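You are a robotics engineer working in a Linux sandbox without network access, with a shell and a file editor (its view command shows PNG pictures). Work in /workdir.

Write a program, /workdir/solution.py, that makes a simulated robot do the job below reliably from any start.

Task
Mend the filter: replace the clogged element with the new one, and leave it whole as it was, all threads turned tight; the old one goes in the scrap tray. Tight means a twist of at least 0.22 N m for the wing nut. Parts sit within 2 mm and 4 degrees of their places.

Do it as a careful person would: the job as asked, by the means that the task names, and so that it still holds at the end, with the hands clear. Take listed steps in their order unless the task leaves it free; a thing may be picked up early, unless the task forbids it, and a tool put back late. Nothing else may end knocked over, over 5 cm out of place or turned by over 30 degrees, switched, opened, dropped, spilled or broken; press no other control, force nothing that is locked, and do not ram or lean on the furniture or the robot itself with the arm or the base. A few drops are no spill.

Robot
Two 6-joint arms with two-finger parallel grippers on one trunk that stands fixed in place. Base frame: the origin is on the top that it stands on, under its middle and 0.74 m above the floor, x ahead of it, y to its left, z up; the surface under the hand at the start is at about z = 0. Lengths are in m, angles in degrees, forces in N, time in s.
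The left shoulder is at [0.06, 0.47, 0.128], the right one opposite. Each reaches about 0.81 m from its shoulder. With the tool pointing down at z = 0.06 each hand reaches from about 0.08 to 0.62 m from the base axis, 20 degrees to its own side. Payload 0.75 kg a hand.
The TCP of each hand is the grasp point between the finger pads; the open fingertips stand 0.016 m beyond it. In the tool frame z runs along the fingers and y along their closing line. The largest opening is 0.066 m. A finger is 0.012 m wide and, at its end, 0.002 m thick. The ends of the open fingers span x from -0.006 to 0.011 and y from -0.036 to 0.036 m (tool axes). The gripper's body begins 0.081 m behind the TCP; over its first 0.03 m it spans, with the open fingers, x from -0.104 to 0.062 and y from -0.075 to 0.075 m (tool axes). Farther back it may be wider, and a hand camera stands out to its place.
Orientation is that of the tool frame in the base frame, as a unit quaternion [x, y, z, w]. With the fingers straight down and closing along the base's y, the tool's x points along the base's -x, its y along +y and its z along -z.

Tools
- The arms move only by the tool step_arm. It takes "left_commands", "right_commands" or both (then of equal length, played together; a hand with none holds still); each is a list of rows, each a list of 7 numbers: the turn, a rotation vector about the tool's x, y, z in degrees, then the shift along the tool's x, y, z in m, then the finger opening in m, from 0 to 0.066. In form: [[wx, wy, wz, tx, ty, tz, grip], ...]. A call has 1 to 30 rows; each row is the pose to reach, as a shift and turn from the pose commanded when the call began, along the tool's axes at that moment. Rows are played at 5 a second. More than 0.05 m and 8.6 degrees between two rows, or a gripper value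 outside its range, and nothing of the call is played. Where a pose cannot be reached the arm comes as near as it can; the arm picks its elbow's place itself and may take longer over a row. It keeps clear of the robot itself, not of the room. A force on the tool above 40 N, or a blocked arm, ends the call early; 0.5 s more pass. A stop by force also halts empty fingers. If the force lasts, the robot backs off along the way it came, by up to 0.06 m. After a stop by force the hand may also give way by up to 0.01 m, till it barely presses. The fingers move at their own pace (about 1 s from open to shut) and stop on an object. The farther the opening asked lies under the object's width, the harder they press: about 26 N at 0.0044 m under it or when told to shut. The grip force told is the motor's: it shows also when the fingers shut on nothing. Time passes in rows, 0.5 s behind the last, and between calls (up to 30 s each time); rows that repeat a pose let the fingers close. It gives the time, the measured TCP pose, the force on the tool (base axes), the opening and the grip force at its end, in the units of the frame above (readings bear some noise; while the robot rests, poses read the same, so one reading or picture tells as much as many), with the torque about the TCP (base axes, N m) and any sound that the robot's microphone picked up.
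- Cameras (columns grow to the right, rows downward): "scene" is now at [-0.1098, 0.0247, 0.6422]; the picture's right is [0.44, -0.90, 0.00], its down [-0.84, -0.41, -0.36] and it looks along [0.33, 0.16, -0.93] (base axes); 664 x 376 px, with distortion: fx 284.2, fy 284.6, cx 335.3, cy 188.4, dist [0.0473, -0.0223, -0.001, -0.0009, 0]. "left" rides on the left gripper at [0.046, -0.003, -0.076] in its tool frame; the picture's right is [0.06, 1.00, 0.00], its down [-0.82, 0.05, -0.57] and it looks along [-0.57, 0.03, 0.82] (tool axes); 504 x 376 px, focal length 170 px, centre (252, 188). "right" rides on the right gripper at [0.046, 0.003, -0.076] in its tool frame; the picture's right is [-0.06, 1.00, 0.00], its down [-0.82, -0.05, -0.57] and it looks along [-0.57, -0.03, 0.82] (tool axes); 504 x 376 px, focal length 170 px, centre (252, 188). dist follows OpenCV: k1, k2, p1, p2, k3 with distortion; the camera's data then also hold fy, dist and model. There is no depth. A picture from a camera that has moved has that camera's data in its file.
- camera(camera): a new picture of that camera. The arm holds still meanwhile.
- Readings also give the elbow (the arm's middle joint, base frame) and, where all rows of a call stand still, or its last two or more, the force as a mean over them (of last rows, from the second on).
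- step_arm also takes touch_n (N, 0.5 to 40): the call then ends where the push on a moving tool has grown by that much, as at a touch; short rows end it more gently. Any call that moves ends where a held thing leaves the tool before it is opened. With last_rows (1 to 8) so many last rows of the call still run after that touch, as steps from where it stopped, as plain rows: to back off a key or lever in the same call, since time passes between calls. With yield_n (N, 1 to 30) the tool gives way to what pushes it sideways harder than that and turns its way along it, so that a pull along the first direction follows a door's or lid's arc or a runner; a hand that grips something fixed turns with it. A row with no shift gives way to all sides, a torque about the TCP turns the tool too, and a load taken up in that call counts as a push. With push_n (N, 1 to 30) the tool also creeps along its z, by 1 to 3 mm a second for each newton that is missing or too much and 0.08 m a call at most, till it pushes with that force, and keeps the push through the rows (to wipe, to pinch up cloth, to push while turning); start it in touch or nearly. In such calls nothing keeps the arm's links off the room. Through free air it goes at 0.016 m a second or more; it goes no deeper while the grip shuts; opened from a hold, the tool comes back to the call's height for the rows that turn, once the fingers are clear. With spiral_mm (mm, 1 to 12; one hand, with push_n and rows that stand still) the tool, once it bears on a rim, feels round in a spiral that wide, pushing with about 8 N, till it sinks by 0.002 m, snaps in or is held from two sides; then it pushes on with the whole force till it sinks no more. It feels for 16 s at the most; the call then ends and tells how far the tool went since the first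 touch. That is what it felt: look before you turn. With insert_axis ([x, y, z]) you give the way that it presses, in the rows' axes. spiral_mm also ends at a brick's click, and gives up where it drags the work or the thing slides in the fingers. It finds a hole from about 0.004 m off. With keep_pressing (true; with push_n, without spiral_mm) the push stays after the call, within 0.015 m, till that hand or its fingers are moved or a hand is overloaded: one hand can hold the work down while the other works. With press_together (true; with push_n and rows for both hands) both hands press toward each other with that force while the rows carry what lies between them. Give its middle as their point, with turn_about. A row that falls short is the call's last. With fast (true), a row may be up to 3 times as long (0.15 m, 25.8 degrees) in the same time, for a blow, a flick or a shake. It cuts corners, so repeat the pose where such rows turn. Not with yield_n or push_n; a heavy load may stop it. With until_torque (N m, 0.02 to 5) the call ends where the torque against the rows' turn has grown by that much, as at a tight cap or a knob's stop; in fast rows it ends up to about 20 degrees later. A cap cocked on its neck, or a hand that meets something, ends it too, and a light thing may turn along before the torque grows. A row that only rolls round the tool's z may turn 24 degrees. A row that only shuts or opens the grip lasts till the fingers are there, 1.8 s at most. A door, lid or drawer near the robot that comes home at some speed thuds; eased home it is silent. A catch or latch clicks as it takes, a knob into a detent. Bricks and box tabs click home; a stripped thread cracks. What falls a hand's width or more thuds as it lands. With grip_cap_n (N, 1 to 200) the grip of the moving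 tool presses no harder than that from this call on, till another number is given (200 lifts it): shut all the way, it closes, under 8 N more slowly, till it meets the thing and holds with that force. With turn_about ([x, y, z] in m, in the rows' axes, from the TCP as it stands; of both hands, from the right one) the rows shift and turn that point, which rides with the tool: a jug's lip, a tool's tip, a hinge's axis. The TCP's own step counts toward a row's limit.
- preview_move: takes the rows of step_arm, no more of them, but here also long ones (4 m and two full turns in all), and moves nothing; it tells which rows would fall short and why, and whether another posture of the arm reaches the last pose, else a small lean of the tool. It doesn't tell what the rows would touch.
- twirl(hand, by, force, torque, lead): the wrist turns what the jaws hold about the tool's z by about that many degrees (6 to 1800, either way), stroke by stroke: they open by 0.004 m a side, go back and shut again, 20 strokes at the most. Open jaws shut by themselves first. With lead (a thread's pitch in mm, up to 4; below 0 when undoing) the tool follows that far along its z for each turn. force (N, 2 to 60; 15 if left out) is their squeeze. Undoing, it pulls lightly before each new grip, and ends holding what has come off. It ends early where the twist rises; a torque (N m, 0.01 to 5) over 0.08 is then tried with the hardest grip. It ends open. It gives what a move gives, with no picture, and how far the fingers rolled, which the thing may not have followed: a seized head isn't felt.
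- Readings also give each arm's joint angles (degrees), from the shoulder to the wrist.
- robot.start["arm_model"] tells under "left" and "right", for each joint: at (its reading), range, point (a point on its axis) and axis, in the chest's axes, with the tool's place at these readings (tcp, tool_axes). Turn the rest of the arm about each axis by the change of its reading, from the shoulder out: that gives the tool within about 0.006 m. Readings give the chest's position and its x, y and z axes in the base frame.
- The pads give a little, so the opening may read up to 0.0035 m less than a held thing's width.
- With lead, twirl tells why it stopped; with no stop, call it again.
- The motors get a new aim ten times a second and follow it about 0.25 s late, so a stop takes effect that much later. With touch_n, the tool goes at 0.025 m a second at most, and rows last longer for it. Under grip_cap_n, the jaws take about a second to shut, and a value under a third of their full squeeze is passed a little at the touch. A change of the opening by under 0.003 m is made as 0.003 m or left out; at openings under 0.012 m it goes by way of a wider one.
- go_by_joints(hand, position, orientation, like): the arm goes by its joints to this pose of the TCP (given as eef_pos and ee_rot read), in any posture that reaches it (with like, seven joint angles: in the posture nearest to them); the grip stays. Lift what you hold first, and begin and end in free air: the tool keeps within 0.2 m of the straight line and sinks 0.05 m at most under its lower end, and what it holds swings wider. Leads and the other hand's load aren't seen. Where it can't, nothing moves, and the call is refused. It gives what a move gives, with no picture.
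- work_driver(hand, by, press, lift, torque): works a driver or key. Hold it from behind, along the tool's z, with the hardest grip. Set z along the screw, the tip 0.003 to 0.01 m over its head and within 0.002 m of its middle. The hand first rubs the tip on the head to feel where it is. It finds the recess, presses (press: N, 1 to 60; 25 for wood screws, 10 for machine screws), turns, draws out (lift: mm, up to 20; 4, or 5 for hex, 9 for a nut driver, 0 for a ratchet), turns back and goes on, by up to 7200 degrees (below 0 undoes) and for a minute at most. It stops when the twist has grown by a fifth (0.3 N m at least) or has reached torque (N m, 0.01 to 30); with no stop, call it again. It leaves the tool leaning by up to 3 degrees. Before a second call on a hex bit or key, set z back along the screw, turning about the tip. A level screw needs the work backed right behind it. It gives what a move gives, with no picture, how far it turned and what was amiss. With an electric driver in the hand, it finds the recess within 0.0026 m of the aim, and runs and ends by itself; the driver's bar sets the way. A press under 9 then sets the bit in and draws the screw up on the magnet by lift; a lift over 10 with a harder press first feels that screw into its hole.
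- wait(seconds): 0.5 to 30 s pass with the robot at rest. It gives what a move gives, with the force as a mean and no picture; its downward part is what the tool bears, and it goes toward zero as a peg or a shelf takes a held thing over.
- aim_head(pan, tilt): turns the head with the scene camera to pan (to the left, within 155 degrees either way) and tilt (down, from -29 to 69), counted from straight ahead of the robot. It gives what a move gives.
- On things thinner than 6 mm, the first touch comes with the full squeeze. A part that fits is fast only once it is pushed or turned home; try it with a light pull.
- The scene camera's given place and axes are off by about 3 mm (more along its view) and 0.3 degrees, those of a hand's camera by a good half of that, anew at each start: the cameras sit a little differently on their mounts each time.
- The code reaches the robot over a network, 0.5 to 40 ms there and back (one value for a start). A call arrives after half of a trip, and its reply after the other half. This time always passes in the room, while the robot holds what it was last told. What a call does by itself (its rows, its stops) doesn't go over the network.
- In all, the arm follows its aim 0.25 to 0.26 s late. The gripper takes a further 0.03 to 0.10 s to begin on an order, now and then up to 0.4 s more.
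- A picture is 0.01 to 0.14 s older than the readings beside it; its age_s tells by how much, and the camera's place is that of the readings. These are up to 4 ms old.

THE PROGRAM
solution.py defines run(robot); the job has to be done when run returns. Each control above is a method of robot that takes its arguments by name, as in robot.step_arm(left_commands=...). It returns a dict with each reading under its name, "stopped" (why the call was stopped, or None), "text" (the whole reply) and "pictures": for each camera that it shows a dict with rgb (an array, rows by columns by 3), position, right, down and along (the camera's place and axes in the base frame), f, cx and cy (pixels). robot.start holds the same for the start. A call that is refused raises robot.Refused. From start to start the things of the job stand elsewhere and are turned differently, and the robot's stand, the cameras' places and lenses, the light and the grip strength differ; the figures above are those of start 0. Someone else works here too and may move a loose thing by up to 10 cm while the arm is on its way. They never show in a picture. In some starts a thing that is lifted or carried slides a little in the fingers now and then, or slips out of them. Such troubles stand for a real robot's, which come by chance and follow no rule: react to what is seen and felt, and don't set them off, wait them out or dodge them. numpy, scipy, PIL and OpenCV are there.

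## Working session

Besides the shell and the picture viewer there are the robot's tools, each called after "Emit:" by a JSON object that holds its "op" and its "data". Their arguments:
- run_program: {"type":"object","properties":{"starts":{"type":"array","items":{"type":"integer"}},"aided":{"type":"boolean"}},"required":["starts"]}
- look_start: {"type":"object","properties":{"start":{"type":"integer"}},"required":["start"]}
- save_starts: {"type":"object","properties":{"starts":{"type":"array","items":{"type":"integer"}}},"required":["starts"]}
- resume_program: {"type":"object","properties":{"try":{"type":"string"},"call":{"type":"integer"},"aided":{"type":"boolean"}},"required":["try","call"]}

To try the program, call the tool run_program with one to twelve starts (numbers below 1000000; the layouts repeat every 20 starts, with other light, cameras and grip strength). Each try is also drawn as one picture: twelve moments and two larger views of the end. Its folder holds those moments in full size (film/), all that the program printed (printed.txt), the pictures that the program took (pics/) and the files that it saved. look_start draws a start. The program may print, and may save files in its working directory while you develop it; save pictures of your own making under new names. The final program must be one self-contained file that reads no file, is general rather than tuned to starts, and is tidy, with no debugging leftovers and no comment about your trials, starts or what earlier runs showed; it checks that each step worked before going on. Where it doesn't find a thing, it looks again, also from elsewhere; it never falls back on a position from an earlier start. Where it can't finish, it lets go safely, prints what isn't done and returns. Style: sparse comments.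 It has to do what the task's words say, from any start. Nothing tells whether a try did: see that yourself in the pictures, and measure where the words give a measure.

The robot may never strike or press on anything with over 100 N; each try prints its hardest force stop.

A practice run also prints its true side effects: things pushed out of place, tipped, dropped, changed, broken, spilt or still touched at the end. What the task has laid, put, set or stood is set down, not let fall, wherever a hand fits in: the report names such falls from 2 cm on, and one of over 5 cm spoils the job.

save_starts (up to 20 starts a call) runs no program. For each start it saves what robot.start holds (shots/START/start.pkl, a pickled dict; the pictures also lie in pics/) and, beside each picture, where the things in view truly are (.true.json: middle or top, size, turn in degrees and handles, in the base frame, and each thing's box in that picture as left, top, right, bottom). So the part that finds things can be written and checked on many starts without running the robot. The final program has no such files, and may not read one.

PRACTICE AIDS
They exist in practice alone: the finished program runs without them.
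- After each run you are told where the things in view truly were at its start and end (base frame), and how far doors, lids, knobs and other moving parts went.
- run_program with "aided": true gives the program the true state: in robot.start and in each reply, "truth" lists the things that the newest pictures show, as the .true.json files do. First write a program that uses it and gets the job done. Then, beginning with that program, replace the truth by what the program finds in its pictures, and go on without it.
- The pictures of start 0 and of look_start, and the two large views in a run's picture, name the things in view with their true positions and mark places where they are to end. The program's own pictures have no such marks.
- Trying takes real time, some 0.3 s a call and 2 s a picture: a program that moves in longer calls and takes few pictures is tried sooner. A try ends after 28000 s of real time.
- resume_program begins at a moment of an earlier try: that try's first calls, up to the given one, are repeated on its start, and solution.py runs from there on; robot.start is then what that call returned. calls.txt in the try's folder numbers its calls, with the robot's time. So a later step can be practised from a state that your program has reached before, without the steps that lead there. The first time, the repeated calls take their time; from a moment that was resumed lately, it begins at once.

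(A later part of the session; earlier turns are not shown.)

```bash
cd /workdir && cat mk && wc -l dev/core.py dev/models.py dev/arm.py dev/job.py dev/devtail.py && cat dev/core.py
```

```text
#!/bin/bash
cd /workdir; cat dev/core.py dev/models.py dev/arm.py dev/job.py dev/devtail.py dev/$1.py > solution.py; python3 -m py_compile solution.py
  292 dev/core.py
  250 dev/models.py
  269 dev/arm.py
  787 dev/job.py
   44 dev/devtail.py
 1642 total
"""Replaces the filter's clogged element with the new one."""
import copy
import functools
import itertools

import cv2
import numpy as np
from scipy.optimize import least_squares
from scipy.spatial.transform import Rotation as Rot

MM = 0.001
UP = np.array([0.0, 0.0, 1.0])


class Trouble(Exception):
    pass


# Poses are 4 x 4 matrices; small motions are [x, y, z in m, rotation vector in degrees].

def frame(position=(0, 0, 0), axes=None):
    T = np.eye(4)
    T[:3, 3] = position
    if axes is not None:
        T[:3, :3] = axes
    return T


def inv(T):
    return frame(-T[:3, :3].T @ T[:3, 3], T[:3, :3].T)


def carry(T, points):
    return np.asarray(points) @ T[:3, :3].T + T[:3, 3]


def turn(degrees):
    return Rot.from_rotvec(np.radians(degrees)).as_matrix()


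def turn_of(axes):
    return np.degrees(Rot.from_matrix(axes).as_rotvec())


def twist(x):
    return frame(x[:3], turn(x[3:]))


def untwist(T):
    return np.r_[T[:3, 3], turn_of(T[:3, :3])]


def moved(T, shift):
    return frame(shift) @ T


def gap(a, b):
    """The shift and turn, in base axes, from pose a to pose b."""
    return np.r_[b[:3, 3] - a[:3, 3], turn_of(b[:3, :3] @ a[:3, :3].T)]


def swing(a, b):
    """The least turn from one direction to another."""
    return turn(unit(np.cross(a, b)) * np.degrees(np.arccos(np.clip(a @ b, -1, 1))))


def upright(position, yaw=0.0):
    return frame(position, turn([0, 0, yaw]))


def heading(v):
    return float(np.degrees(np.arctan2(v[1], v[0])))


def wrapped(degrees, period=360):
    return (degrees + period / 2) % period - period / 2


def unit(v):
    return v / np.maximum(np.linalg.norm(v, axis=-1, keepdims=True), 1e-12)


def norm(v):
    return float(np.linalg.norm(v))


def spread(x, y, z, *degrees):
    return np.array([x * MM, y * MM, z * MM, *degrees])


# Pictures

ANY, BLUE, DARK, BRASS, RED = range(5)
TINTS = np.array([[0, 0, 0], [0, 1, 0], [-1, 0, 0], [0, -1, -1], [0, 0, 1]], np.float32)


class Picture:
    """An undistorted picture, balanced so that the bench is a neutral grey of about 1."""

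    def __init__(self, data):
        rgb = np.ascontiguousarray(data["rgb"]).astype(np.float32)
        self.f = np.array([data["f"], data.get("fy", data["f"])])
        self.centre = np.array([data["cx"], data["cy"]]) - 0.5
        if "dist" in data:
            K = np.array([[self.f[0], 0, self.centre[0]], [0, self.f[1], self.centre[1]], [0, 0, 1]])
            rgb = cv2.undistort(rgb, K, np.array(data["dist"], float))
        axes = np.column_stack([data["right"], data["down"], data["along"]])
        self.camera = frame(data["position"], Rot.from_matrix(axes).as_matrix())
        sample = rgb[::4, ::4].reshape(-1, 3)
        light = sample.mean(1)
        rgb /= np.median(sample[light > np.percentile(light, 55)], axis=0).astype(np.float32)
        r, g, b = np.moveaxis(cv2.GaussianBlur(rgb, (0, 0), 0.7), 2, 0)
        self.light = (r + g + b) / 3
        self.layers = np.dstack([self.light, b - r, r - g])
        self.size = np.array(self.light.shape[::-1])
        self.clear = np.pad(np.ones_like(self.light[3:-3, 3:-3]), 3)
        self.data = data  # DEV

    def pixels(self, points):
        return self.centre + self.f * points[..., :2] / np.maximum(points[..., 2:], 1e-3)

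    def project(self, points):
        return self.pixels(carry(inv(self.camera), points))

    def sample(self, image, uv):
        flat = np.clip(uv, -9999, 9999).astype(np.float32).reshape(-1, uv.shape[-2], 2)
        got = cv2.remap(image, flat, None, cv2.INTER_LINEAR, borderMode=cv2.BORDER_REPLICATE)
        return got.reshape(uv.shape[:-1] + image.shape[2:])

    def patch(self, uv):
        """A mask of the convex hull of some pixels."""
        mask = np.zeros(self.light.shape, np.uint8)
        return cv2.fillConvexPoly(mask, cv2.convexHull(np.round(np.clip(uv, -3000, 3000)).astype(np.int32)), 1) > 0

    def without(self, masks):
        pic = copy.copy(self)
        pic.clear = self.clear * ~np.any([self.clear == 0, *masks], axis=0)
        vars(pic).pop("fields", None)
        return pic

    def colours(self):
        """For each kind, the pixels that have its colour."""
        blue, brass, red = (self.layers @ TINTS[kind] / (self.light + 0.15) for kind in (BLUE, BRASS, RED))
        plain = (np.abs(blue) < 0.25) & (np.abs(red) < 0.2)
        return [plain & (self.light > 0.4), blue > 0.45, self.light < 0.5,
                (brass > 0.2) & (brass > red), (red > 0.45) & (red > 2.5 * brass)]

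    def slopes(self):
        smooth = cv2.GaussianBlur(self.layers, (0, 0), 0.6)
        slope = cv2.Sobel(smooth, -1, 1, 0) + 1j * cv2.Sobel(smooth, -1, 0, 1)
        return slope / (8 * (smooth[..., :1] + 0.25))

    def busy(self):
        return np.abs(self.slopes).max(2) > 0.06

    def fields(self):
        """For each kind, the outward direction of such an edge at each pixel; for ANY with its angle doubled."""
        doubled = (self.slopes ** 2).sum(2)
        fields = [doubled / (np.abs(doubled) + 0.012 ** 2)]
        fields += [v / (np.abs(v) + 0.025) for v in (-self.slopes @ tint for tint in TINTS[1:])]
        return [np.dstack([v.real, v.imag]).astype(np.float32) * self.clear[..., None] for v in fields]


# Edge models: each row is a point, its outward direction, the direction along the edge and the kind inside it.

def edges(points, outward, along, kind):
    n = len(points)
    return np.column_stack([points, np.broadcast_to(outward, (n, 3)), np.broadcast_to(along, (n, 3)), np.full(n, kind)])


def ring(radius, z, count, kind=ANY, centre=(0, 0), sign=1):
    a = (np.arange(count) + 0.5) * 2 * np.pi / count
    out = np.column_stack([np.cos(a), np.sin(a), 0 * a])
    return edges(radius * out + [*centre, z], sign * out, np.cross(UP, out), kind)


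def line(a, b, outward, count, kind=ANY):
    a, b = np.array(a, float), np.array(b, float)
    return edges(a + np.outer((np.arange(count) + 0.5) / count, b - a), outward, unit(b - a), kind)


def placed(curve, T):
    return np.hstack([carry(T, curve[:, :3]), curve[:, 3:6] @ T[:3, :3].T, curve[:, 6:9] @ T[:3, :3].T, curve[:, 9:]])


def facing(curve, eye):
    return np.einsum("ij,ij->i", eye - curve[:, :3], curve[:, 3:6]) > 0


def behind_can(points, eye, radius, low, high):
    """Which points an upright cylinder at the origin hides from the eye."""
    d = eye - points
    dz = np.where(np.abs(d[:, 2]) < 1e-9, 1e-9, d[:, 2])
    t0, t1 = np.sort([(low - points[:, 2]) / dz, (high - points[:, 2]) / dz], axis=0)
    t0, t1 = np.maximum(t0, 0), np.minimum(t1, 1)
    t = np.clip(-np.einsum("ij,ij->i", points[:, :2], d[:, :2]) / np.maximum((d[:, :2] ** 2).sum(1), 1e-12), t0, t1)
    return (t1 > t0) & (np.linalg.norm(points[:, :2] + t[:, None] * d[:, :2], axis=1) < radius)


def behind_box(points, eye, low, high):
    d = eye - points
    d = np.where(np.abs(d) < 1e-9, 1e-9, d)
    t = np.sort([(np.array(low) - points) / d, (np.array(high) - points) / d], axis=0)
    return np.minimum(t[1].min(1), 1) > np.maximum(t[0].max(1), 0)


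def project_edges(pic, curve, T):
    curve = placed(curve, T)
    points = curve[:, :3]
    uv = pic.pixels(points)
    normal = unit(pic.pixels(points + 1e-4 * curve[:, 6:9]) - uv)[:, ::-1] * [1, -1]
    out = pic.pixels(points + 1e-4 * curve[:, 3:6]) - uv
    return points, uv, normal * np.where((normal * out).sum(1) < 0, -1, 1)[:, None]


def seek_edges(pic, uv, normal, kind, reach):
    """For each point, the offset along its normal of the best edge nearby, and that edge's contrast."""
    s = np.arange(-np.ceil(2 * reach) - 2, np.ceil(2 * reach) + 2.01, 0.5)
    profile = pic.sample(pic.layers, uv[:, None] + s[None, :, None] * normal[:, None])
    step = profile[:, :-4] - profile[:, 4:]
    strength = np.where(kind[:, None] == ANY, np.linalg.norm(step, axis=2), np.maximum((step * TINTS[kind, None]).sum(2), 0))
    a, b, c = strength[:, :-2], strength[:, 1:-1], strength[:, 2:]
    s = s[3:-3]
    contrast = b / (0.25 + (profile[:, 1:-5, 0] + profile[:, 5:-1, 0]) / 2)
    score = np.where((b >= a) & (b > c), contrast / (contrast + 0.1) * np.exp(-0.5 * (s / reach) ** 2), 0)
    i, k = np.arange(len(uv)), score.argmax(1)
    fine = 0.25 * (a - c)[i, k] / np.minimum((a - 2 * b + c)[i, k], -1e-9)
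    return s[k] + np.clip(fine, -0.25, 0.25), np.where(score[i, k] > 0, contrast[i, k], 0)


class Fit:
    """A model's pose, refined against a picture's edges.

    The model moves in the pivot frame, where deviation is the prior's about the guess.
    share is the part of its visible edge that the picture confirms.
    """

    def __init__(self, pic, model, guess, deviation, pivot=None, start=None, reaches=(3, 2.5, 2, 1.5, 1.2, 1, 1)):
        pivot = guess if pivot is None else pivot
        local = inv(pivot) @ guess
        x = np.zeros(6) if start is None else untwist(inv(pivot) @ start @ inv(local))
        base = inv(pic.camera) @ pivot
        prior = np.diag(1 / deviation ** 2)
        self.pose, self.share = guess, 0.0
        for reach in reaches:
            centre = base @ twist(x)
            curve = model(inv(centre @ local)[:3, 3])
            points, uv, normal = project_edges(pic, curve, centre @ local)
            seen = (pic.sample(pic.clear, uv) > 0.99) & (points[:, 2] > 0.01)
            if seen.sum() < max(12, 0.3 * len(curve)):
                return
            curve, points, uv, normal = curve[seen], points[seen], uv[seen], normal[seen]
            offset, contrast = seek_edges(pic, uv, normal, curve[:, 9].astype(int), reach)
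            pull = normal * pic.f / points[:, 2:]
            pull = np.column_stack([pull, -(pull * points[:, :2]).sum(1) / points[:, 2]])
            J = np.hstack([pull @ base[:3, :3], np.radians(np.cross(points - centre[:3, 3], pull) @ base[:3, :3])])
            trust = np.clip((contrast - 0.025) / 0.08, 0, 1)
            dx = np.zeros(6)
            for _ in range(5):
                w = 2 * trust / (1 + ((offset - J @ dx) / (0.45 * reach)) ** 2) ** 2
                information = J.T @ (w[:, None] * J) + prior
                dx = np.linalg.solve(information, J.T @ (w * offset) - prior @ x)
            x = x + dx
        self.pose = pivot @ twist(x) @ local
        self.share = float(np.mean(trust * (np.abs(offset - J @ dx) < 0.9)))
        self.covariance = np.linalg.inv(information)
        self.uv = uv
        self.curve, self.normal, self.offset, self.w, self.pic, self.x, self.J, self.dx, self.prior = curve, normal, offset, w, pic, x, J, dx, prior  # DEV


def best_shift(pic, model, pose, reach, axes=np.eye(3)[:2]):
    """Slides a model along two axes till its edges lie best on the picture's. Returns the score and the pose."""
    T = inv(pic.camera) @ pose
    curve = model(inv(T)[:3, 3])
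    points, _, normal = project_edges(pic, curve, T)
    if points[:, 2].min() < 0.02:
        return 0.0, pose
    steps = np.linspace(-reach, reach, 2 * min(int(reach * pic.f[0] / points[:, 2].mean() / 1.3) + 1, 40) + 1)
    shifts = np.stack(np.meshgrid(steps, steps), -1).reshape(-1, 2) @ axes
    uv = pic.pixels(points + (shifts @ pic.camera[:3, :3])[:, None])
    score = 0
    for kind in np.unique(curve[:, 9]).astype(int):
        chosen = curve[:, 9] == kind
        x, y = normal[chosen].T
        wanted = np.column_stack([x * x - y * y, 2 * x * y] if kind == ANY else [x, y])
        score = score + (pic.sample(pic.fields[kind], uv[:, chosen]) * wanted).sum((1, 2))
    score = score / np.maximum(pic.sample(pic.clear, uv).sum(1), 0.7 * len(curve))
    return float(score.max()), moved(pose, shifts[score.argmax()])
```

```bash
cd /workdir && cat dev/models.py
```

```text
def can_sides(eye, radius, low, high, kind, count):
    distance = norm(eye[:2])
    if distance < 1.05 * radius:
        return np.zeros((0, 10))
    length = (high - low) * distance / norm(eye - [0, 0, (low + high) / 2])
    angles = np.arctan2(eye[1], eye[0]) + np.array([1, -1]) * np.arccos(radius / distance)
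    return np.vstack([line(radius * out + low * UP, radius * out + high * UP, out, int(count * length / radius / 6) + 1, kind)
                      for out in np.column_stack([np.cos(angles), np.sin(angles), 0 * angles])])


def can_outline(eye, radius, low, high, kind, count):
    """The outline of an upright cylinder as the eye sees it."""
    rim = ring(radius, 0, count, kind)
    front = facing(rim, eye)
    rims = [(rim + [0, 0, z, 0, 0, up, 0, 0, 0, 0])[front != ((eye[2] - z) * up > 0)] for z, up in ((low, -1), (high, 1))]
    return np.vstack(rims + [can_sides(eye, radius, low, high, kind, count)])


def band(eye, radius, low, high, kind):
    """The near borders of a coloured band round an upright cylinder."""
    rim = ring(radius, 0, 36, kind)
    rim = rim[facing(rim, eye)]
    return np.vstack([edges(rim[:, :3] + z * UP, up * UP, rim[:, 6:9], kind) for z, up in ((low, -1), (high, 1))])


def box_outline(eye, low, high, kind, spacing):
    pieces, corners, axes = [], np.array([low, high]), np.eye(3)
    for k, i, j in itertools.product(range(3), (0, 1), (0, 1)):
        a, b = (k + 1) % 3, (k + 2) % 3
        start = axes[a] * corners[i] + axes[b] * corners[j] + axes[k] * corners[0]
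        first, second = axes[a] * (2 * i - 1), axes[b] * (2 * j - 1)
        if ((eye - start) @ first > 0) != ((eye - start) @ second > 0):
            length = high[k] - low[k]
            pieces.append(line(start, start + axes[k] * length, first + second, int(length / spacing) + 1, kind))
    return np.vstack(pieces)


def rounded(curve, eye, radius):
    side = unit(np.cross(curve[:, 6:9], eye - curve[:, :3]))
    side *= np.sign((side * curve[:, 3:6]).sum(1))[:, None]
    return np.hstack([curve[:, :3] + radius * side, side, curve[:, 6:]])


def beyond(curve, eye):
    return curve[:, :3] + 0.1 * unit(curve[:, :3] - eye)


def hole_edge(eye, radius, low, high, kind):
    """The mouth of a bore, on whichever end the eye sees."""
    if low < eye[2] < high:
        return np.zeros((0, 10))
    return ring(radius, high if eye[2] > high else low, 14, kind)


def round_box(half_x, half_y, corner, kind):
    quarters = []
    for k, (a, b) in enumerate([(half_x, half_y), (half_y, half_x)] * 2):
        quarter = [line([a, corner - b, 0], [a, b - corner, 0], [1, 0, 0], 14, kind), ring(corner, 0, 12, kind, (a - corner, b - corner))[:3]]
        quarters.append(placed(np.vstack(quarter), upright([0, 0, 0], 90 * k)))
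    return np.vstack(quarters)


PLATE = round_box(46.1 * MM, 55.8 * MM, 6.1 * MM, BLUE)
TRAY_RIM = round_box(55 * MM, 70 * MM, 8 * MM, RED)
SCREWS_AND_GASKET = np.vstack([ring(4.7 * MM, 6.6 * MM, 8, BLUE, (i * 37.85 * MM, j * 47.85 * MM), -1) for i in (1, -1) for j in (1, -1)]
                              + [ring(29.7 * MM, 25 * MM, 40, BLUE, sign=-1)])
NUT_HULL = np.vstack([ring(8.5 * MM, z * MM, 36)[:, :3] for z in (0, 10.8)] + [np.array(list(itertools.product((-20, 20), (-2, 2), (0.5, 19.3)))) * MM])
NUT_FALLS = [turn_of(turn([tilt, 0, 0]) @ turn([0, 0, roll])) for tilt, roll in ((90, 0), (90, 19), (90, -19), (90, 90), (127, 0), (180, 0))]


def base_edges(eye):
    plate = PLATE.copy()
    plate[:, 2] = np.where(facing(plate, eye), 0, 5.4 * MM)
    curve = np.vstack([plate, SCREWS_AND_GASKET])
    points = curve[:, :3]
    block = behind_box(points, eye, [-0.036, -0.036, 0], [0.036, 0.036, 0.024])
    ports = behind_box(points, eye, [-0.009, -0.056, 0.008], [0.009, 0.056, 0.025])
    return curve[~(block | ports | behind_can(points, eye, 0.025, 0.03, 0.035))]


def tray_edges(eye):
    rim = TRAY_RIM.copy()
    rim[:, 2] = np.where(facing(rim, eye), 0, 0.03)
    return rim


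def nut_edges(eye, G=(8.72, 0, 10.75, 4.44, 9.8, 9.3, 18.56, 1.13, 1.5, 18.1, 1.1)):
    r, z0, z1, hole, zh, x0, x1, y, w0, w1, rr = np.array(G) * MM
    wings = [(np.array([x0, -y, w0]), np.array([x1, y, w1])), (np.array([-x1, -y, w0]), np.array([-x0, y, w1]))]
    hub = np.vstack([can_outline(eye, r, z0, z1, BRASS, 28), hole_edge(eye, hole, z0, zh, DARK)])
    pieces = []
    for low, high in wings:
        hub = hub[~behind_box(np.where(hub[:, 9:] == BRASS, beyond(hub, eye), hub[:, :3]), eye, low - 1.6 * rr, high + 1.6 * rr)]
        wing = rounded(box_outline(eye, low, high, BRASS, 1.7 * MM), eye, rr)
        pieces.append(wing[~behind_can(beyond(wing, eye), eye, r + 0.6 * MM, z0, z1)])
    return np.vstack([hub, *pieces])


def collar_edges(eye, G=(16.6, 0, 10.1, 6.54, 9.6)):
    r, z0, z1, hole, zh = np.array(G) * MM
    return np.vstack([can_outline(eye, r, z0, z1, BRASS, 44), hole_edge(eye, hole, z0, zh, ANY)])


def element_edges(eye, kind, G=(20.55, 0, 1.5, 55.3, 56, 6.7, 55.8, 20.1, 20.5)):
    r, z0, z1, z2, z3, hole, zh, pleats, rb = np.array(G) * MM
    curve = np.vstack([can_outline(eye, rb, z0, z1, ANY, 40), can_outline(eye, r, z2, z3, ANY, 40), can_sides(eye, pleats, z1, z2, kind, 40)])
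    hidden = [behind_can(curve[:, :3], eye, radius - 0.5 * MM, low, high) for radius, low, high in ((rb, z0, z1), (pleats, z1, z2), (r, z2, z3))]
    caps = [band(eye, pleats, 4.3 * MM, 51.7 * MM, kind)] if abs(eye[2] - z3 / 2) < 0.8 * norm(eye[:2]) else []
    return np.vstack([curve[~np.any(hidden, axis=0)], hole_edge(eye, hole, z0, zh, DARK), *caps])


def cover_edges(eye, G=(26.65, 0.9, 75.3, 1.0, 5.67, 77.6)):
    r, z0, z1, rr, hole, top = np.array(G) * MM
    outline = rounded(can_outline(eye, r, z0, z1, ANY, 56), eye, rr)
    if eye[2] > top:
        return np.vstack([outline, ring(hole, top, 14, DARK)])
    seam = 0.004 * norm(eye - top * UP)
    mouth = [ring(24.5 * MM, 0, 28, DARK)] if eye[2] < -0.15 * norm(eye) else []
    return np.vstack([outline, band(eye, r + rr, 73 * MM - seam, 73 * MM + seam, DARK), *mouth])


def finger_edges(opening):
    front, back, heel, nail, bend, knuckle = np.array(
        [[6.3, 0.2, 16.1], [-1.9, 0.0, 15.75], [-26.2, 6.7, -51.3], [7.4, 2.0, 17.1], [18.8, 24.7, -37.7], [24.25, 0, -43.96]]
    ) * MM + [0, opening / 2, 0]
    one = np.vstack([
        line(0.85 * front + 0.15 * back, 0.15 * front + 0.85 * back, [0, -1, 0], 5, DARK),
        line(0.97 * back + 0.03 * heel, 0.1 * back + 0.9 * heel, [0, -1, 0], 24, DARK),
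        line(0.96 * nail + 0.04 * bend, 0.15 * nail + 0.85 * bend, [1, 0, 0.5], 24, DARK),
        line(knuckle + [0, 0.019, 0], knuckle + [0, 0.025, 0], [1, 0, 1], 8, DARK),
    ])
    return np.vstack([one, placed(one, np.diag([1.0, -1, 1, 1]))])


def finger_mask(pic, tool, opening):
    outline = np.array([[7.5, -1, 17.5], [-3, -1, 17], [-28, 5.5, -51], [-45, 6, -80], [10, 45, -70], [27, 45, -44],
                        [25, 20, -43], [19.5, 24, -36], [8.5, 2.5, 18]]) * MM + [0, opening / 2, 0]
    mask = np.zeros(pic.light.shape, np.uint8)
    for side in (1, -1):
        uv = pic.project(carry(tool, outline * [1, side, 1]))
        cv2.fillPoly(mask, [np.round(np.clip(uv, -3000, 3000)).astype(np.int32)], 1)
    return cv2.dilate(mask, np.ones((3, 3), np.uint8)) > 0


class Thing:
    """Something that the cameras can find. Its frame is at the middle of its foot."""

    def __init__(self, name, radius, height, model, colour, coloured, yaws=(0,)):
        self.name, self.radius, self.height = name, radius, height
        self.model, self.colour, self.coloured, self.yaws = model, colour, coloured, yaws
        self.pose, self.level, self.fallen = None, 0.0, False

    @property
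    def middle(self):
        return carry(self.pose, self.height / 2 * UP)

    @property
    def spot(self):
        """The point under its middle of the surface that it rests on."""
        return np.r_[self.middle[:2], self.level]

    def attitudes(self):
        return [upright([0, 0, 0], yaw) for yaw in self.yaws]

    def looks_right(self, pic, fit):
        inside = pic.patch(fit.uv) & (pic.clear > 0)
        return inside.any() and pic.colours[self.colour][inside].mean() >= self.coloured

    def search(self, pic, places, reach):
        """The best fit within reach of any of these places, or None."""
        corners = np.array(list(itertools.product((-1, 1), (-1, 1), (0, 1)))) * [reach + self.radius / 2, reach + self.radius / 2, self.height]
        attitudes, guesses, found = self.attitudes(), [], []
        for place in places:
            region = pic.patch(pic.project(corners + place)) & (pic.clear > 0)
            if pic.colours[self.colour][region].sum() >= 6 and pic.busy[region].any():
                guesses += [(*best_shift(pic, self.model, moved(attitude, place), reach), place[2]) for attitude in attitudes]
        for score, pose, level in sorted(guesses, key=lambda guess: -guess[0])[:20 if self.fallen else 6]:
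            if score > 0.15:
                yaw = 10 if len(self.yaws) > 1 or abs(pose[2, 2]) < 0.9 else 0.01
                tilt = 3 if self.fallen else 0.4
                fit = Fit(pic, self.model, pose, spread(6, 6, 1.5, tilt, tilt, yaw), frame(carry(pose, self.height / 2 * UP)))
                if fit.share > 0.3 and self.looks_right(pic, fit):
                    fit.score, fit.level = best_shift(pic, self.model, fit.pose, 0)[0], level
                    found.append(fit)
        known = UP if self.pose is None else self.pose[:3, 2]
        return max(found, key=lambda fit: fit.score + fit.share + 0.04 * fit.pose[:3, 2] @ known, default=None)


class Part(Thing):
    """A part of the filter.

    seat is its foot's height on the rod, grip the height above its foot at which the pads hold it,
    and falls lists the tilts in which it can come to lie.
    """

    def __init__(self, name, radius, height, model, colour, coloured, seat, grip, width, falls=([90, 0, 0],), yaws=(0,)):
        super().__init__(name, radius, height, model, colour, coloured, yaws)
        self.seat, self.grip, self.width, self.falls = seat, grip, width, falls
        self.two_way = len(falls) == 1
        self.hull = np.vstack([ring(width / 2, z, 36)[:, :3] for z in (0, height)])
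        self.held = None

    @property
    def stands(self):
        return self.pose[2, 2] > 0.95

    def resting(self, axes, spot):
        return frame(spot - np.r_[axes[:2, 2] * self.height / 2, (self.hull @ axes[2]).min()], axes)

    def attitudes(self):
        tilts = [turn(fall) for fall in self.falls] if self.fallen else []
        first = heading(self.pose[:, 2]) + 90 if self.fallen else 0
        return super().attitudes() + [self.resting(turn([0, 0, first + yaw]) @ tilt, np.zeros(3)) for tilt in tilts
                                      for yaw in (self.yaws if tilt[2, 2] < -0.99 else range(0, 180 if self.two_way else 360, 12))]

    def gripped(self, pose, yaw, pitch=0, bank=0):
        """The tool pose that holds it in this pose, the fingertips clear of what it rests on."""
        height = self.grip if pose[2, 2] > 0.95 else self.height / 2
        tool = pointing_down(carry(pose, height * UP), yaw, pitch) @ frame(axes=turn([bank, 0, 0])) @ frame(-0.01 * UP)
        tips = carry(tool, both_sides(FINGER_POINTS[:2], self.span(inv(tool) @ pose) + 0.01))
        return moved(tool, max(0, carry(pose, self.hull)[:, 2].min() + MM - tips[:, 2].min()) * UP)

    def span(self, held):
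        return np.ptp(self.hull @ held[1, :3])

    def lean(self, held):
        """The pitch of the fingers at which it stands upright when it is held so."""
        return wrapped(-heading([-held[2, 2], held[0, 2]]), 180 if self.two_way else 360)


class Cover(Part):
    def looks_right(self, pic, fit):
        """Its open end is dark inside, its top is not."""
        eye = carry(inv(fit.pose), pic.camera[:3, 3])
        for z, outward in ((0, -1), (self.height, 1)):
            end = pic.patch(pic.project(carry(fit.pose, ring(0.02, z, 20)[:, :3]))) & (pic.clear > 0)
            if outward * unit(eye - z * UP)[2] > 0.25 and end.any():
                self.endlight = np.median(pic.light[end])  # DEV
                if (np.median(pic.light[end]) < 0.47) != (z == 0):
                    return False
                pic = pic if z else pic.without([end])
        return super().looks_right(pic, fit)


def places_around(centre, radius, reach):
    """Places whose squares of this reach cover a disc."""
    steps = np.arange(-np.ceil(radius / reach / 2), np.ceil(radius / reach / 2) + 1) * 2 * reach
    return [np.array([centre[0] + x, centre[1] + y, 0]) for x in steps for y in steps if np.hypot(x, y) < radius + reach]
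```

```bash
cd /workdir && cat dev/arm.py
```

```text
# Arms

OPEN = 0.066
HIGH = 0.21
ROLL_LIMIT = 168
JOINTS = [0, 1, 3, 4, 5, 6]
# How far each joint's command must lead it to move it backward and forward, and how much that can vary.
LAG = np.array([[-0.3, -1.3, -1.0, -0.1, -0.15, -0.25], [0.3, -0.5, -0.1, 0.1, 0.1, 0.25]])
LAG_PLAY = np.array([0.35, 0.7, 0.5, 0.35, 0.35, 0.4])
FINGER_POINTS = np.array([[-3, 3, 16], [7, 3, 16], [0, 9, 0], [-18, 15, -25], [16, 21, -25], [-28, 12, -51], [25, 25, -44], [25, 44, -50], [-30, 44, -55]])
BODY_POINTS = np.array([[x, y, -81] for x in (-33, 0, 33) for y in (0, 25, 50, 76)] + [[40, 13, -64], [64, 13, -68]]
                       + [[x, y, z] for x, z in ((-60, -85), (-82, -81), (-104, -81), (-128, -115)) for y in (0, 26)]
                       + [[x, 25, z] for x in (-45, 45) for z in (-115, -150, -185, -220)])
TIPS = FINGER_POINTS[:2] * MM


def both_sides(points, opening=0.0):
    half = points * MM + [0, opening / 2, 0]
    return np.vstack([half, half * [1, -1, 1]])


def opening_for(width):
    return min(width + 0.024, OPEN)


def pointing_down(position, yaw, pitch=0.0):
    """A tool pose; with pitch the fingers lean toward the yaw's direction."""
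    return frame(position, turn([0, 0, yaw]) @ turn([0, -pitch, 0]) @ np.diag([-1.0, 1.0, -1.0]))


def yaw_of(tool):
    return heading(tool[:, 1]) - 90


def at_height(pose, z):
    return moved(pose, (z - pose[2, 3]) * UP)


class Arm:
    """One arm. Its poses are true ones: the joints' zero errors and their friction are allowed for."""

    def __init__(self, robot, side):
        self.robot, self.side = robot, side
        start = robot.start
        model = start["arm_model"][side]
        chest = frame(start["chest position"], np.array(start["chest axes"]).T)
        self.home_angles = np.array(model["at"])[JOINTS]
        self.limits = np.array(model["range"])[JOINTS]
        self.pivots = carry(chest, np.array(model["point"])[JOINTS])
        self.axes = unit(np.array(model["axis"])[JOINTS] @ chest[:3, :3].T)
        self.home_pose = chest @ frame(model["tcp"], Rot.from_matrix(np.array(model["tool_axes"]).T).as_matrix())
        self.shoulder = self.pivots[1]
        self.errors = np.zeros(6)
        self.lag = LAG
        self.grip = OPEN
        self.read(start)
        self.command = self.forward(self.angles)[0]

    def read(self, reply):
        side = self.side
        pose = frame(reply[side + "_eef_pos"], Rot.from_quat(reply[side + "_ee_rot"]).as_matrix())
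        self.angles = self.solve(pose, np.array(reply[side + "_joint angles"])[JOINTS])[0]
        self.opening = reply[side + "_gripper_width"]
        self.torque = np.array(reply[side + "_ft_torque"])
        self.reply = reply

    @property
    def pose(self):
        return self.forward(self.angles + self.errors)[0]

    def forward(self, angles):
        T, axes, pivots = np.eye(4), [], []
        for R, axis, pivot in zip(turn(self.axes * (angles - self.home_angles)[:, None]), self.axes, self.pivots):
            axes.append(T[:3, :3] @ axis)
            pivots.append(carry(T, pivot))
            T = T @ frame(pivot - R @ pivot, R)
        T = T @ self.home_pose
        return T, np.hstack([np.radians(np.cross(axes, T[:3, 3] - pivots)), axes]).T

    def solve(self, pose, angles):
        scale = np.array([300, 300, 300, 1, 1, 1])
        for _ in range(20):
            T, J = self.forward(angles)
            miss, J = gap(T, pose) * scale, J * scale[:, None]
            if norm(miss) < 0.005:
                return angles, True
            step = np.linalg.solve(J.T @ J + 0.002 * np.eye(6), J.T @ miss)
            angles = angles + step * min(1, 30 / np.abs(step).max())
        return angles, False

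    def posture(self, pose):
        """The joint readings, elbow up and wrist unflipped, at which the tool has this pose; None if there are none."""
        wrist = carry(pose, [0, 0, -0.2]) - self.shoulder
        if norm(wrist) > 0.66:
            return None
        bearing = heading(wrist)
        angles, found = self.solve(pose, np.array([bearing, 10, 90, 0, 80, wrapped(bearing - yaw_of(pose))]))
        angles = angles - self.errors
        angles[5] = wrapped(angles[5])
        fits = np.all((angles > self.limits[:, 0] + 2) & (angles < self.limits[:, 1] - 2))
        return angles if found and fits and 24 < angles[2] < 148 and abs(angles[3]) < 72 and angles[4] > 25 else None

    def ceiling(self, pose, least=0.11):
        """This pose at the greatest travelling height that the arm reaches, or None."""
        for z in np.arange(HIGH, least, -0.012):
            if self.posture(at_height(pose, z)) is not None:
                return at_height(pose, z)
        return None

    def jump(self, angles):
        """Commands a posture outright."""
        pose = self.forward(angles)[0]
        self.read(self.robot.go_by_joints(
            hand=self.side, position=pose[:3, 3].tolist(), orientation=Rot.from_matrix(pose[:3, :3]).as_quat().tolist(),
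            like=np.insert(angles, 2, 0).tolist()))
        self.command = pose

    def play(self, poses, **options):
        """Commands these poses one after another. Returns why the arm stopped early, if it did."""
        for first in range(0, len(poses), 30):
            part = poses[first:first + 30]
            rows = [np.r_[x[3:], x[:3], self.grip].tolist() for x in (untwist(inv(self.command) @ T) for T in part)]
            self.read(self.robot.step_arm(**{self.side + "_commands": rows}, **options))
            self.command = part[-1]
            stopped = self.reply["stopped"] or ("out of reach" if "out of reach" in self.reply["text"] else None)
            if stopped or "push_n" in options:
                # The robot has shifted the command by itself; this makes it known again, where the arm rests without pressing.
                self.command = self.forward(self.angles)[0]
                self.jump(self.angles + self.lag.mean(0))
                return stopped
        return None

    def follow(self, way, hold=1, free=True, **options):
        """Goes along a list of joint readings. In free air it also learns the joints' lag."""
        way = np.array([self.angles, *way])
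        lead, aims = self.solve(self.command, self.angles)[0] - self.angles, []
        for before, after in zip(way, way[1:]):
            lead = np.clip(lead + 12 * (after - before), *self.lag)
            aims.append(after + lead)
        poses = [self.forward(aim)[0] for aim in aims]
        stopped = self.play(poses + poses[-1:] * hold, **options)
        if free and not stopped and np.abs(way[-1] - self.angles).max() < 2:
            went = self.angles - way[max(0, len(way) - 5)]
            short = np.clip(way[-1] - self.angles, -0.4, 0.4)
            pulled = np.array([(lead == self.lag[0]) & (went < -0.15), (lead == self.lag[1]) & (went > 0.15)])
            lag = self.lag + short * (0.4 * pulled + 0.35 * pulled.any(0))
            self.lag = np.sort(np.clip(lag, LAG - LAG_PLAY, LAG + LAG_PLAY), axis=0)
        return stopped

    def glide(self, *poses, step=0.028, **options):
        """Goes through poses in straight lines, starting and ending softly."""
        start, angles, legs = self.pose, self.angles, []
        for pose in poses:
            end = self.posture(pose)
            if end is None:
                raise Trouble(f"the {self.side} arm can't reach {pose[:3, 3].round(2)}")
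            rough = (end - angles)[0] - (end - angles)[5]
            spin = rough + wrapped(yaw_of(pose) - yaw_of(start) - rough)
            miss = gap(start, frame(pose[:3, 3], turn([0, 0, -spin]) @ pose[:3, :3]))
            legs.append((start, miss, spin, max(norm(miss[:3]) / step, np.hypot(spin, norm(miss[3:])) / 7, 0.01)))
            start, angles = pose, end
        marks = np.cumsum([0] + [leg[3] for leg in legs])
        count = int(np.ceil(marks[-1])) + 2
        speeds = np.minimum(np.minimum(np.arange(count) + 1, count - np.arange(count)), 3)
        speeds = np.insert(speeds, count // 2, speeds.max())
        way, angles = [], self.angles + self.errors
        for t in np.interp(np.cumsum(speeds) / speeds.sum() * marks[-1], marks, np.arange(len(marks))):
            k = min(int(t), len(legs) - 1)
            (start, miss, spin, _), t = legs[k], t - k
            pose = frame(start[:3, 3] + t * miss[:3], turn([0, 0, t * spin]) @ turn(t * miss[3:]) @ start[:3, :3])
            angles = self.solve(pose, angles)[0]
            way.append(angles - self.errors)
        return self.follow(way, **options)

    def way_up(self, pose):
        """Leads from a pose to the full travelling height, drawing the arm in where it is stretched."""
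        if pose[2, 3] > HIGH:
            return [pose]
        inward = unit((self.shoulder - pose[:3, 3]) * [1, 1, 0])
        tops = [self.ceiling(moved(pose, step * inward)) for step in (0, 0.02, 0.04)]
        if any(top is None for top in tops):
            raise Trouble(f"the {self.side} arm has no way to {pose[:3, 3].round(2)}")
        return tops[:1] if tops[0][2, 3] > HIGH - MM else tops

    def travel(self, pose):
        """Goes up, across and down to a pose."""
        here, way = self.pose, [pose]
        if norm(gap(here, pose)[:2]) > 0.03 or norm(gap(here, pose)[3:]) > 25:
            way = self.way_up(here) + self.way_up(pose)[::-1] + way
        stopped = self.glide(*way)
        if not stopped and norm(gap(self.pose, pose)[:3]) > 0.008:
            stopped = self.glide(pose)
        if stopped or norm(gap(self.pose, pose)[:3]) > 0.02:
            raise Trouble(f"the {self.side} arm was held up on its way")

    def settle(self, pose, point=(0, 0, 0), within=1.3 * MM):
        """Brings a point of the tool over its place, the last millimetres with the wrist, which has little friction."""
        for _ in range(6):
            T, J = self.forward(self.angles + self.errors)
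            miss = carry(pose, point) - carry(T, point)
            if max(norm(miss[:2]), abs(miss[2])) > 4 * MM or norm(gap(T, pose)[3:]) > 1.5:
                self.glide(pose, free=False, touch_n=15)
            elif norm(miss[:2]) > within:
                lever = J[:2, 3:5] + np.radians(np.cross(J[3:, 3:5].T, T[:3, :3] @ point)).T[:2]
                step, aim = np.linalg.solve(lever, miss[:2]), self.solve(self.command, self.angles)[0]
                lead = np.sign(step) * np.maximum(np.sign(step) * (aim - self.angles)[3:5], 0.13)
                aim[3:5] = np.where(np.abs(step) > 0.06, self.angles[3:5] + 0.9 * step + lead, aim[3:5])
                self.play([self.forward(aim)[0]] * 3)
            else:
                return
        if norm(carry(pose, point) - carry(self.pose, point)) > within + 4 * MM:
            raise Trouble(f"the {self.side} hand doesn't get to its place")

    def roll(self, degrees, rise=0.0, speed=22.5, **options):
        """Turns the last joint while the tool rises or sinks."""
        marks = np.cumsum([min(speed, step) for step in (4, 7.5)] + [speed] * int(abs(degrees) / speed))
        shares = np.r_[marks[marks < abs(degrees)] / max(abs(degrees), 1e-6), 1]
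        lift = self.solve(moved(self.pose, rise * UP), self.angles + self.errors)[0] - self.errors - self.angles
        way = [self.angles + min(1, (k + 1) / 2) * lift + [0, 0, 0, 0, 0, share * degrees] for k, share in enumerate(shares)]
        return self.follow(way, hold=0, free=False, **options)

        self.grip = min(opening, OPEN)
        self.play([self.command])


class Hand(Arm):
    """An arm with its camera and its load."""

    def __init__(self, robot, side):
        self.load, self.span = None, OPEN
        super().__init__(robot, side)
        self.given_mount = inv(self.command) @ Picture(robot.start["pictures"][side]).camera
        self.mount = self.given_mount
        self.calibrated = False
        self.yaw = 90 if side == "right" else -90
        self.rest = pointing_down([self.shoulder[0] + 0.22, self.shoulder[1], 0.3], 0)

    def play(self, poses, **options):
        stopped = super().play(poses, **options)
        if self.load and (self.opening < self.span - 5 * MM or "left the tool" in (stopped or "")):
            part, self.load = self.load, None
            part.pose = self.pose @ part.held
            raise Trouble(f"the {part.name} slipped out of the fingers")
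        return stopped

    def look(self):
        pic = Picture(self.robot.camera(camera=self.side)["pictures"][self.side])
        self.angles = pic.angles = self.solve(pic.camera @ inv(self.given_mount), self.angles)[0]
        self.place(pic)
        pic.clear[finger_mask(pic, pic.tool, self.opening)] = 0
        return pic

    def place(self, pic):
        pic.tool = self.forward(pic.angles + self.errors)[0]
        pic.camera = pic.tool @ self.mount

    def find_mount(self):
        """Finds how the camera truly sits, from the open fingers in its picture."""
        pic = Picture(self.robot.camera(camera=self.side)["pictures"][self.side])
        pic.camera = np.eye(4)
        fit = Fit(pic, lambda eye: finger_edges(self.opening), inv(self.given_mount), spread(1.5, 1.5, 1.5, 0.2, 0.2, 0.2),
                  pivot=np.eye(4), reaches=(8, 6, 4, 3, 2, 1.5, 1, 1))
        print("mount", fit.share, untwist(inv(self.given_mount) @ inv(fit.pose)) * K)  # DEV
        if fit.share > 0.55:
            self.mount = inv(fit.pose)
        return fit.share > 0.55
```

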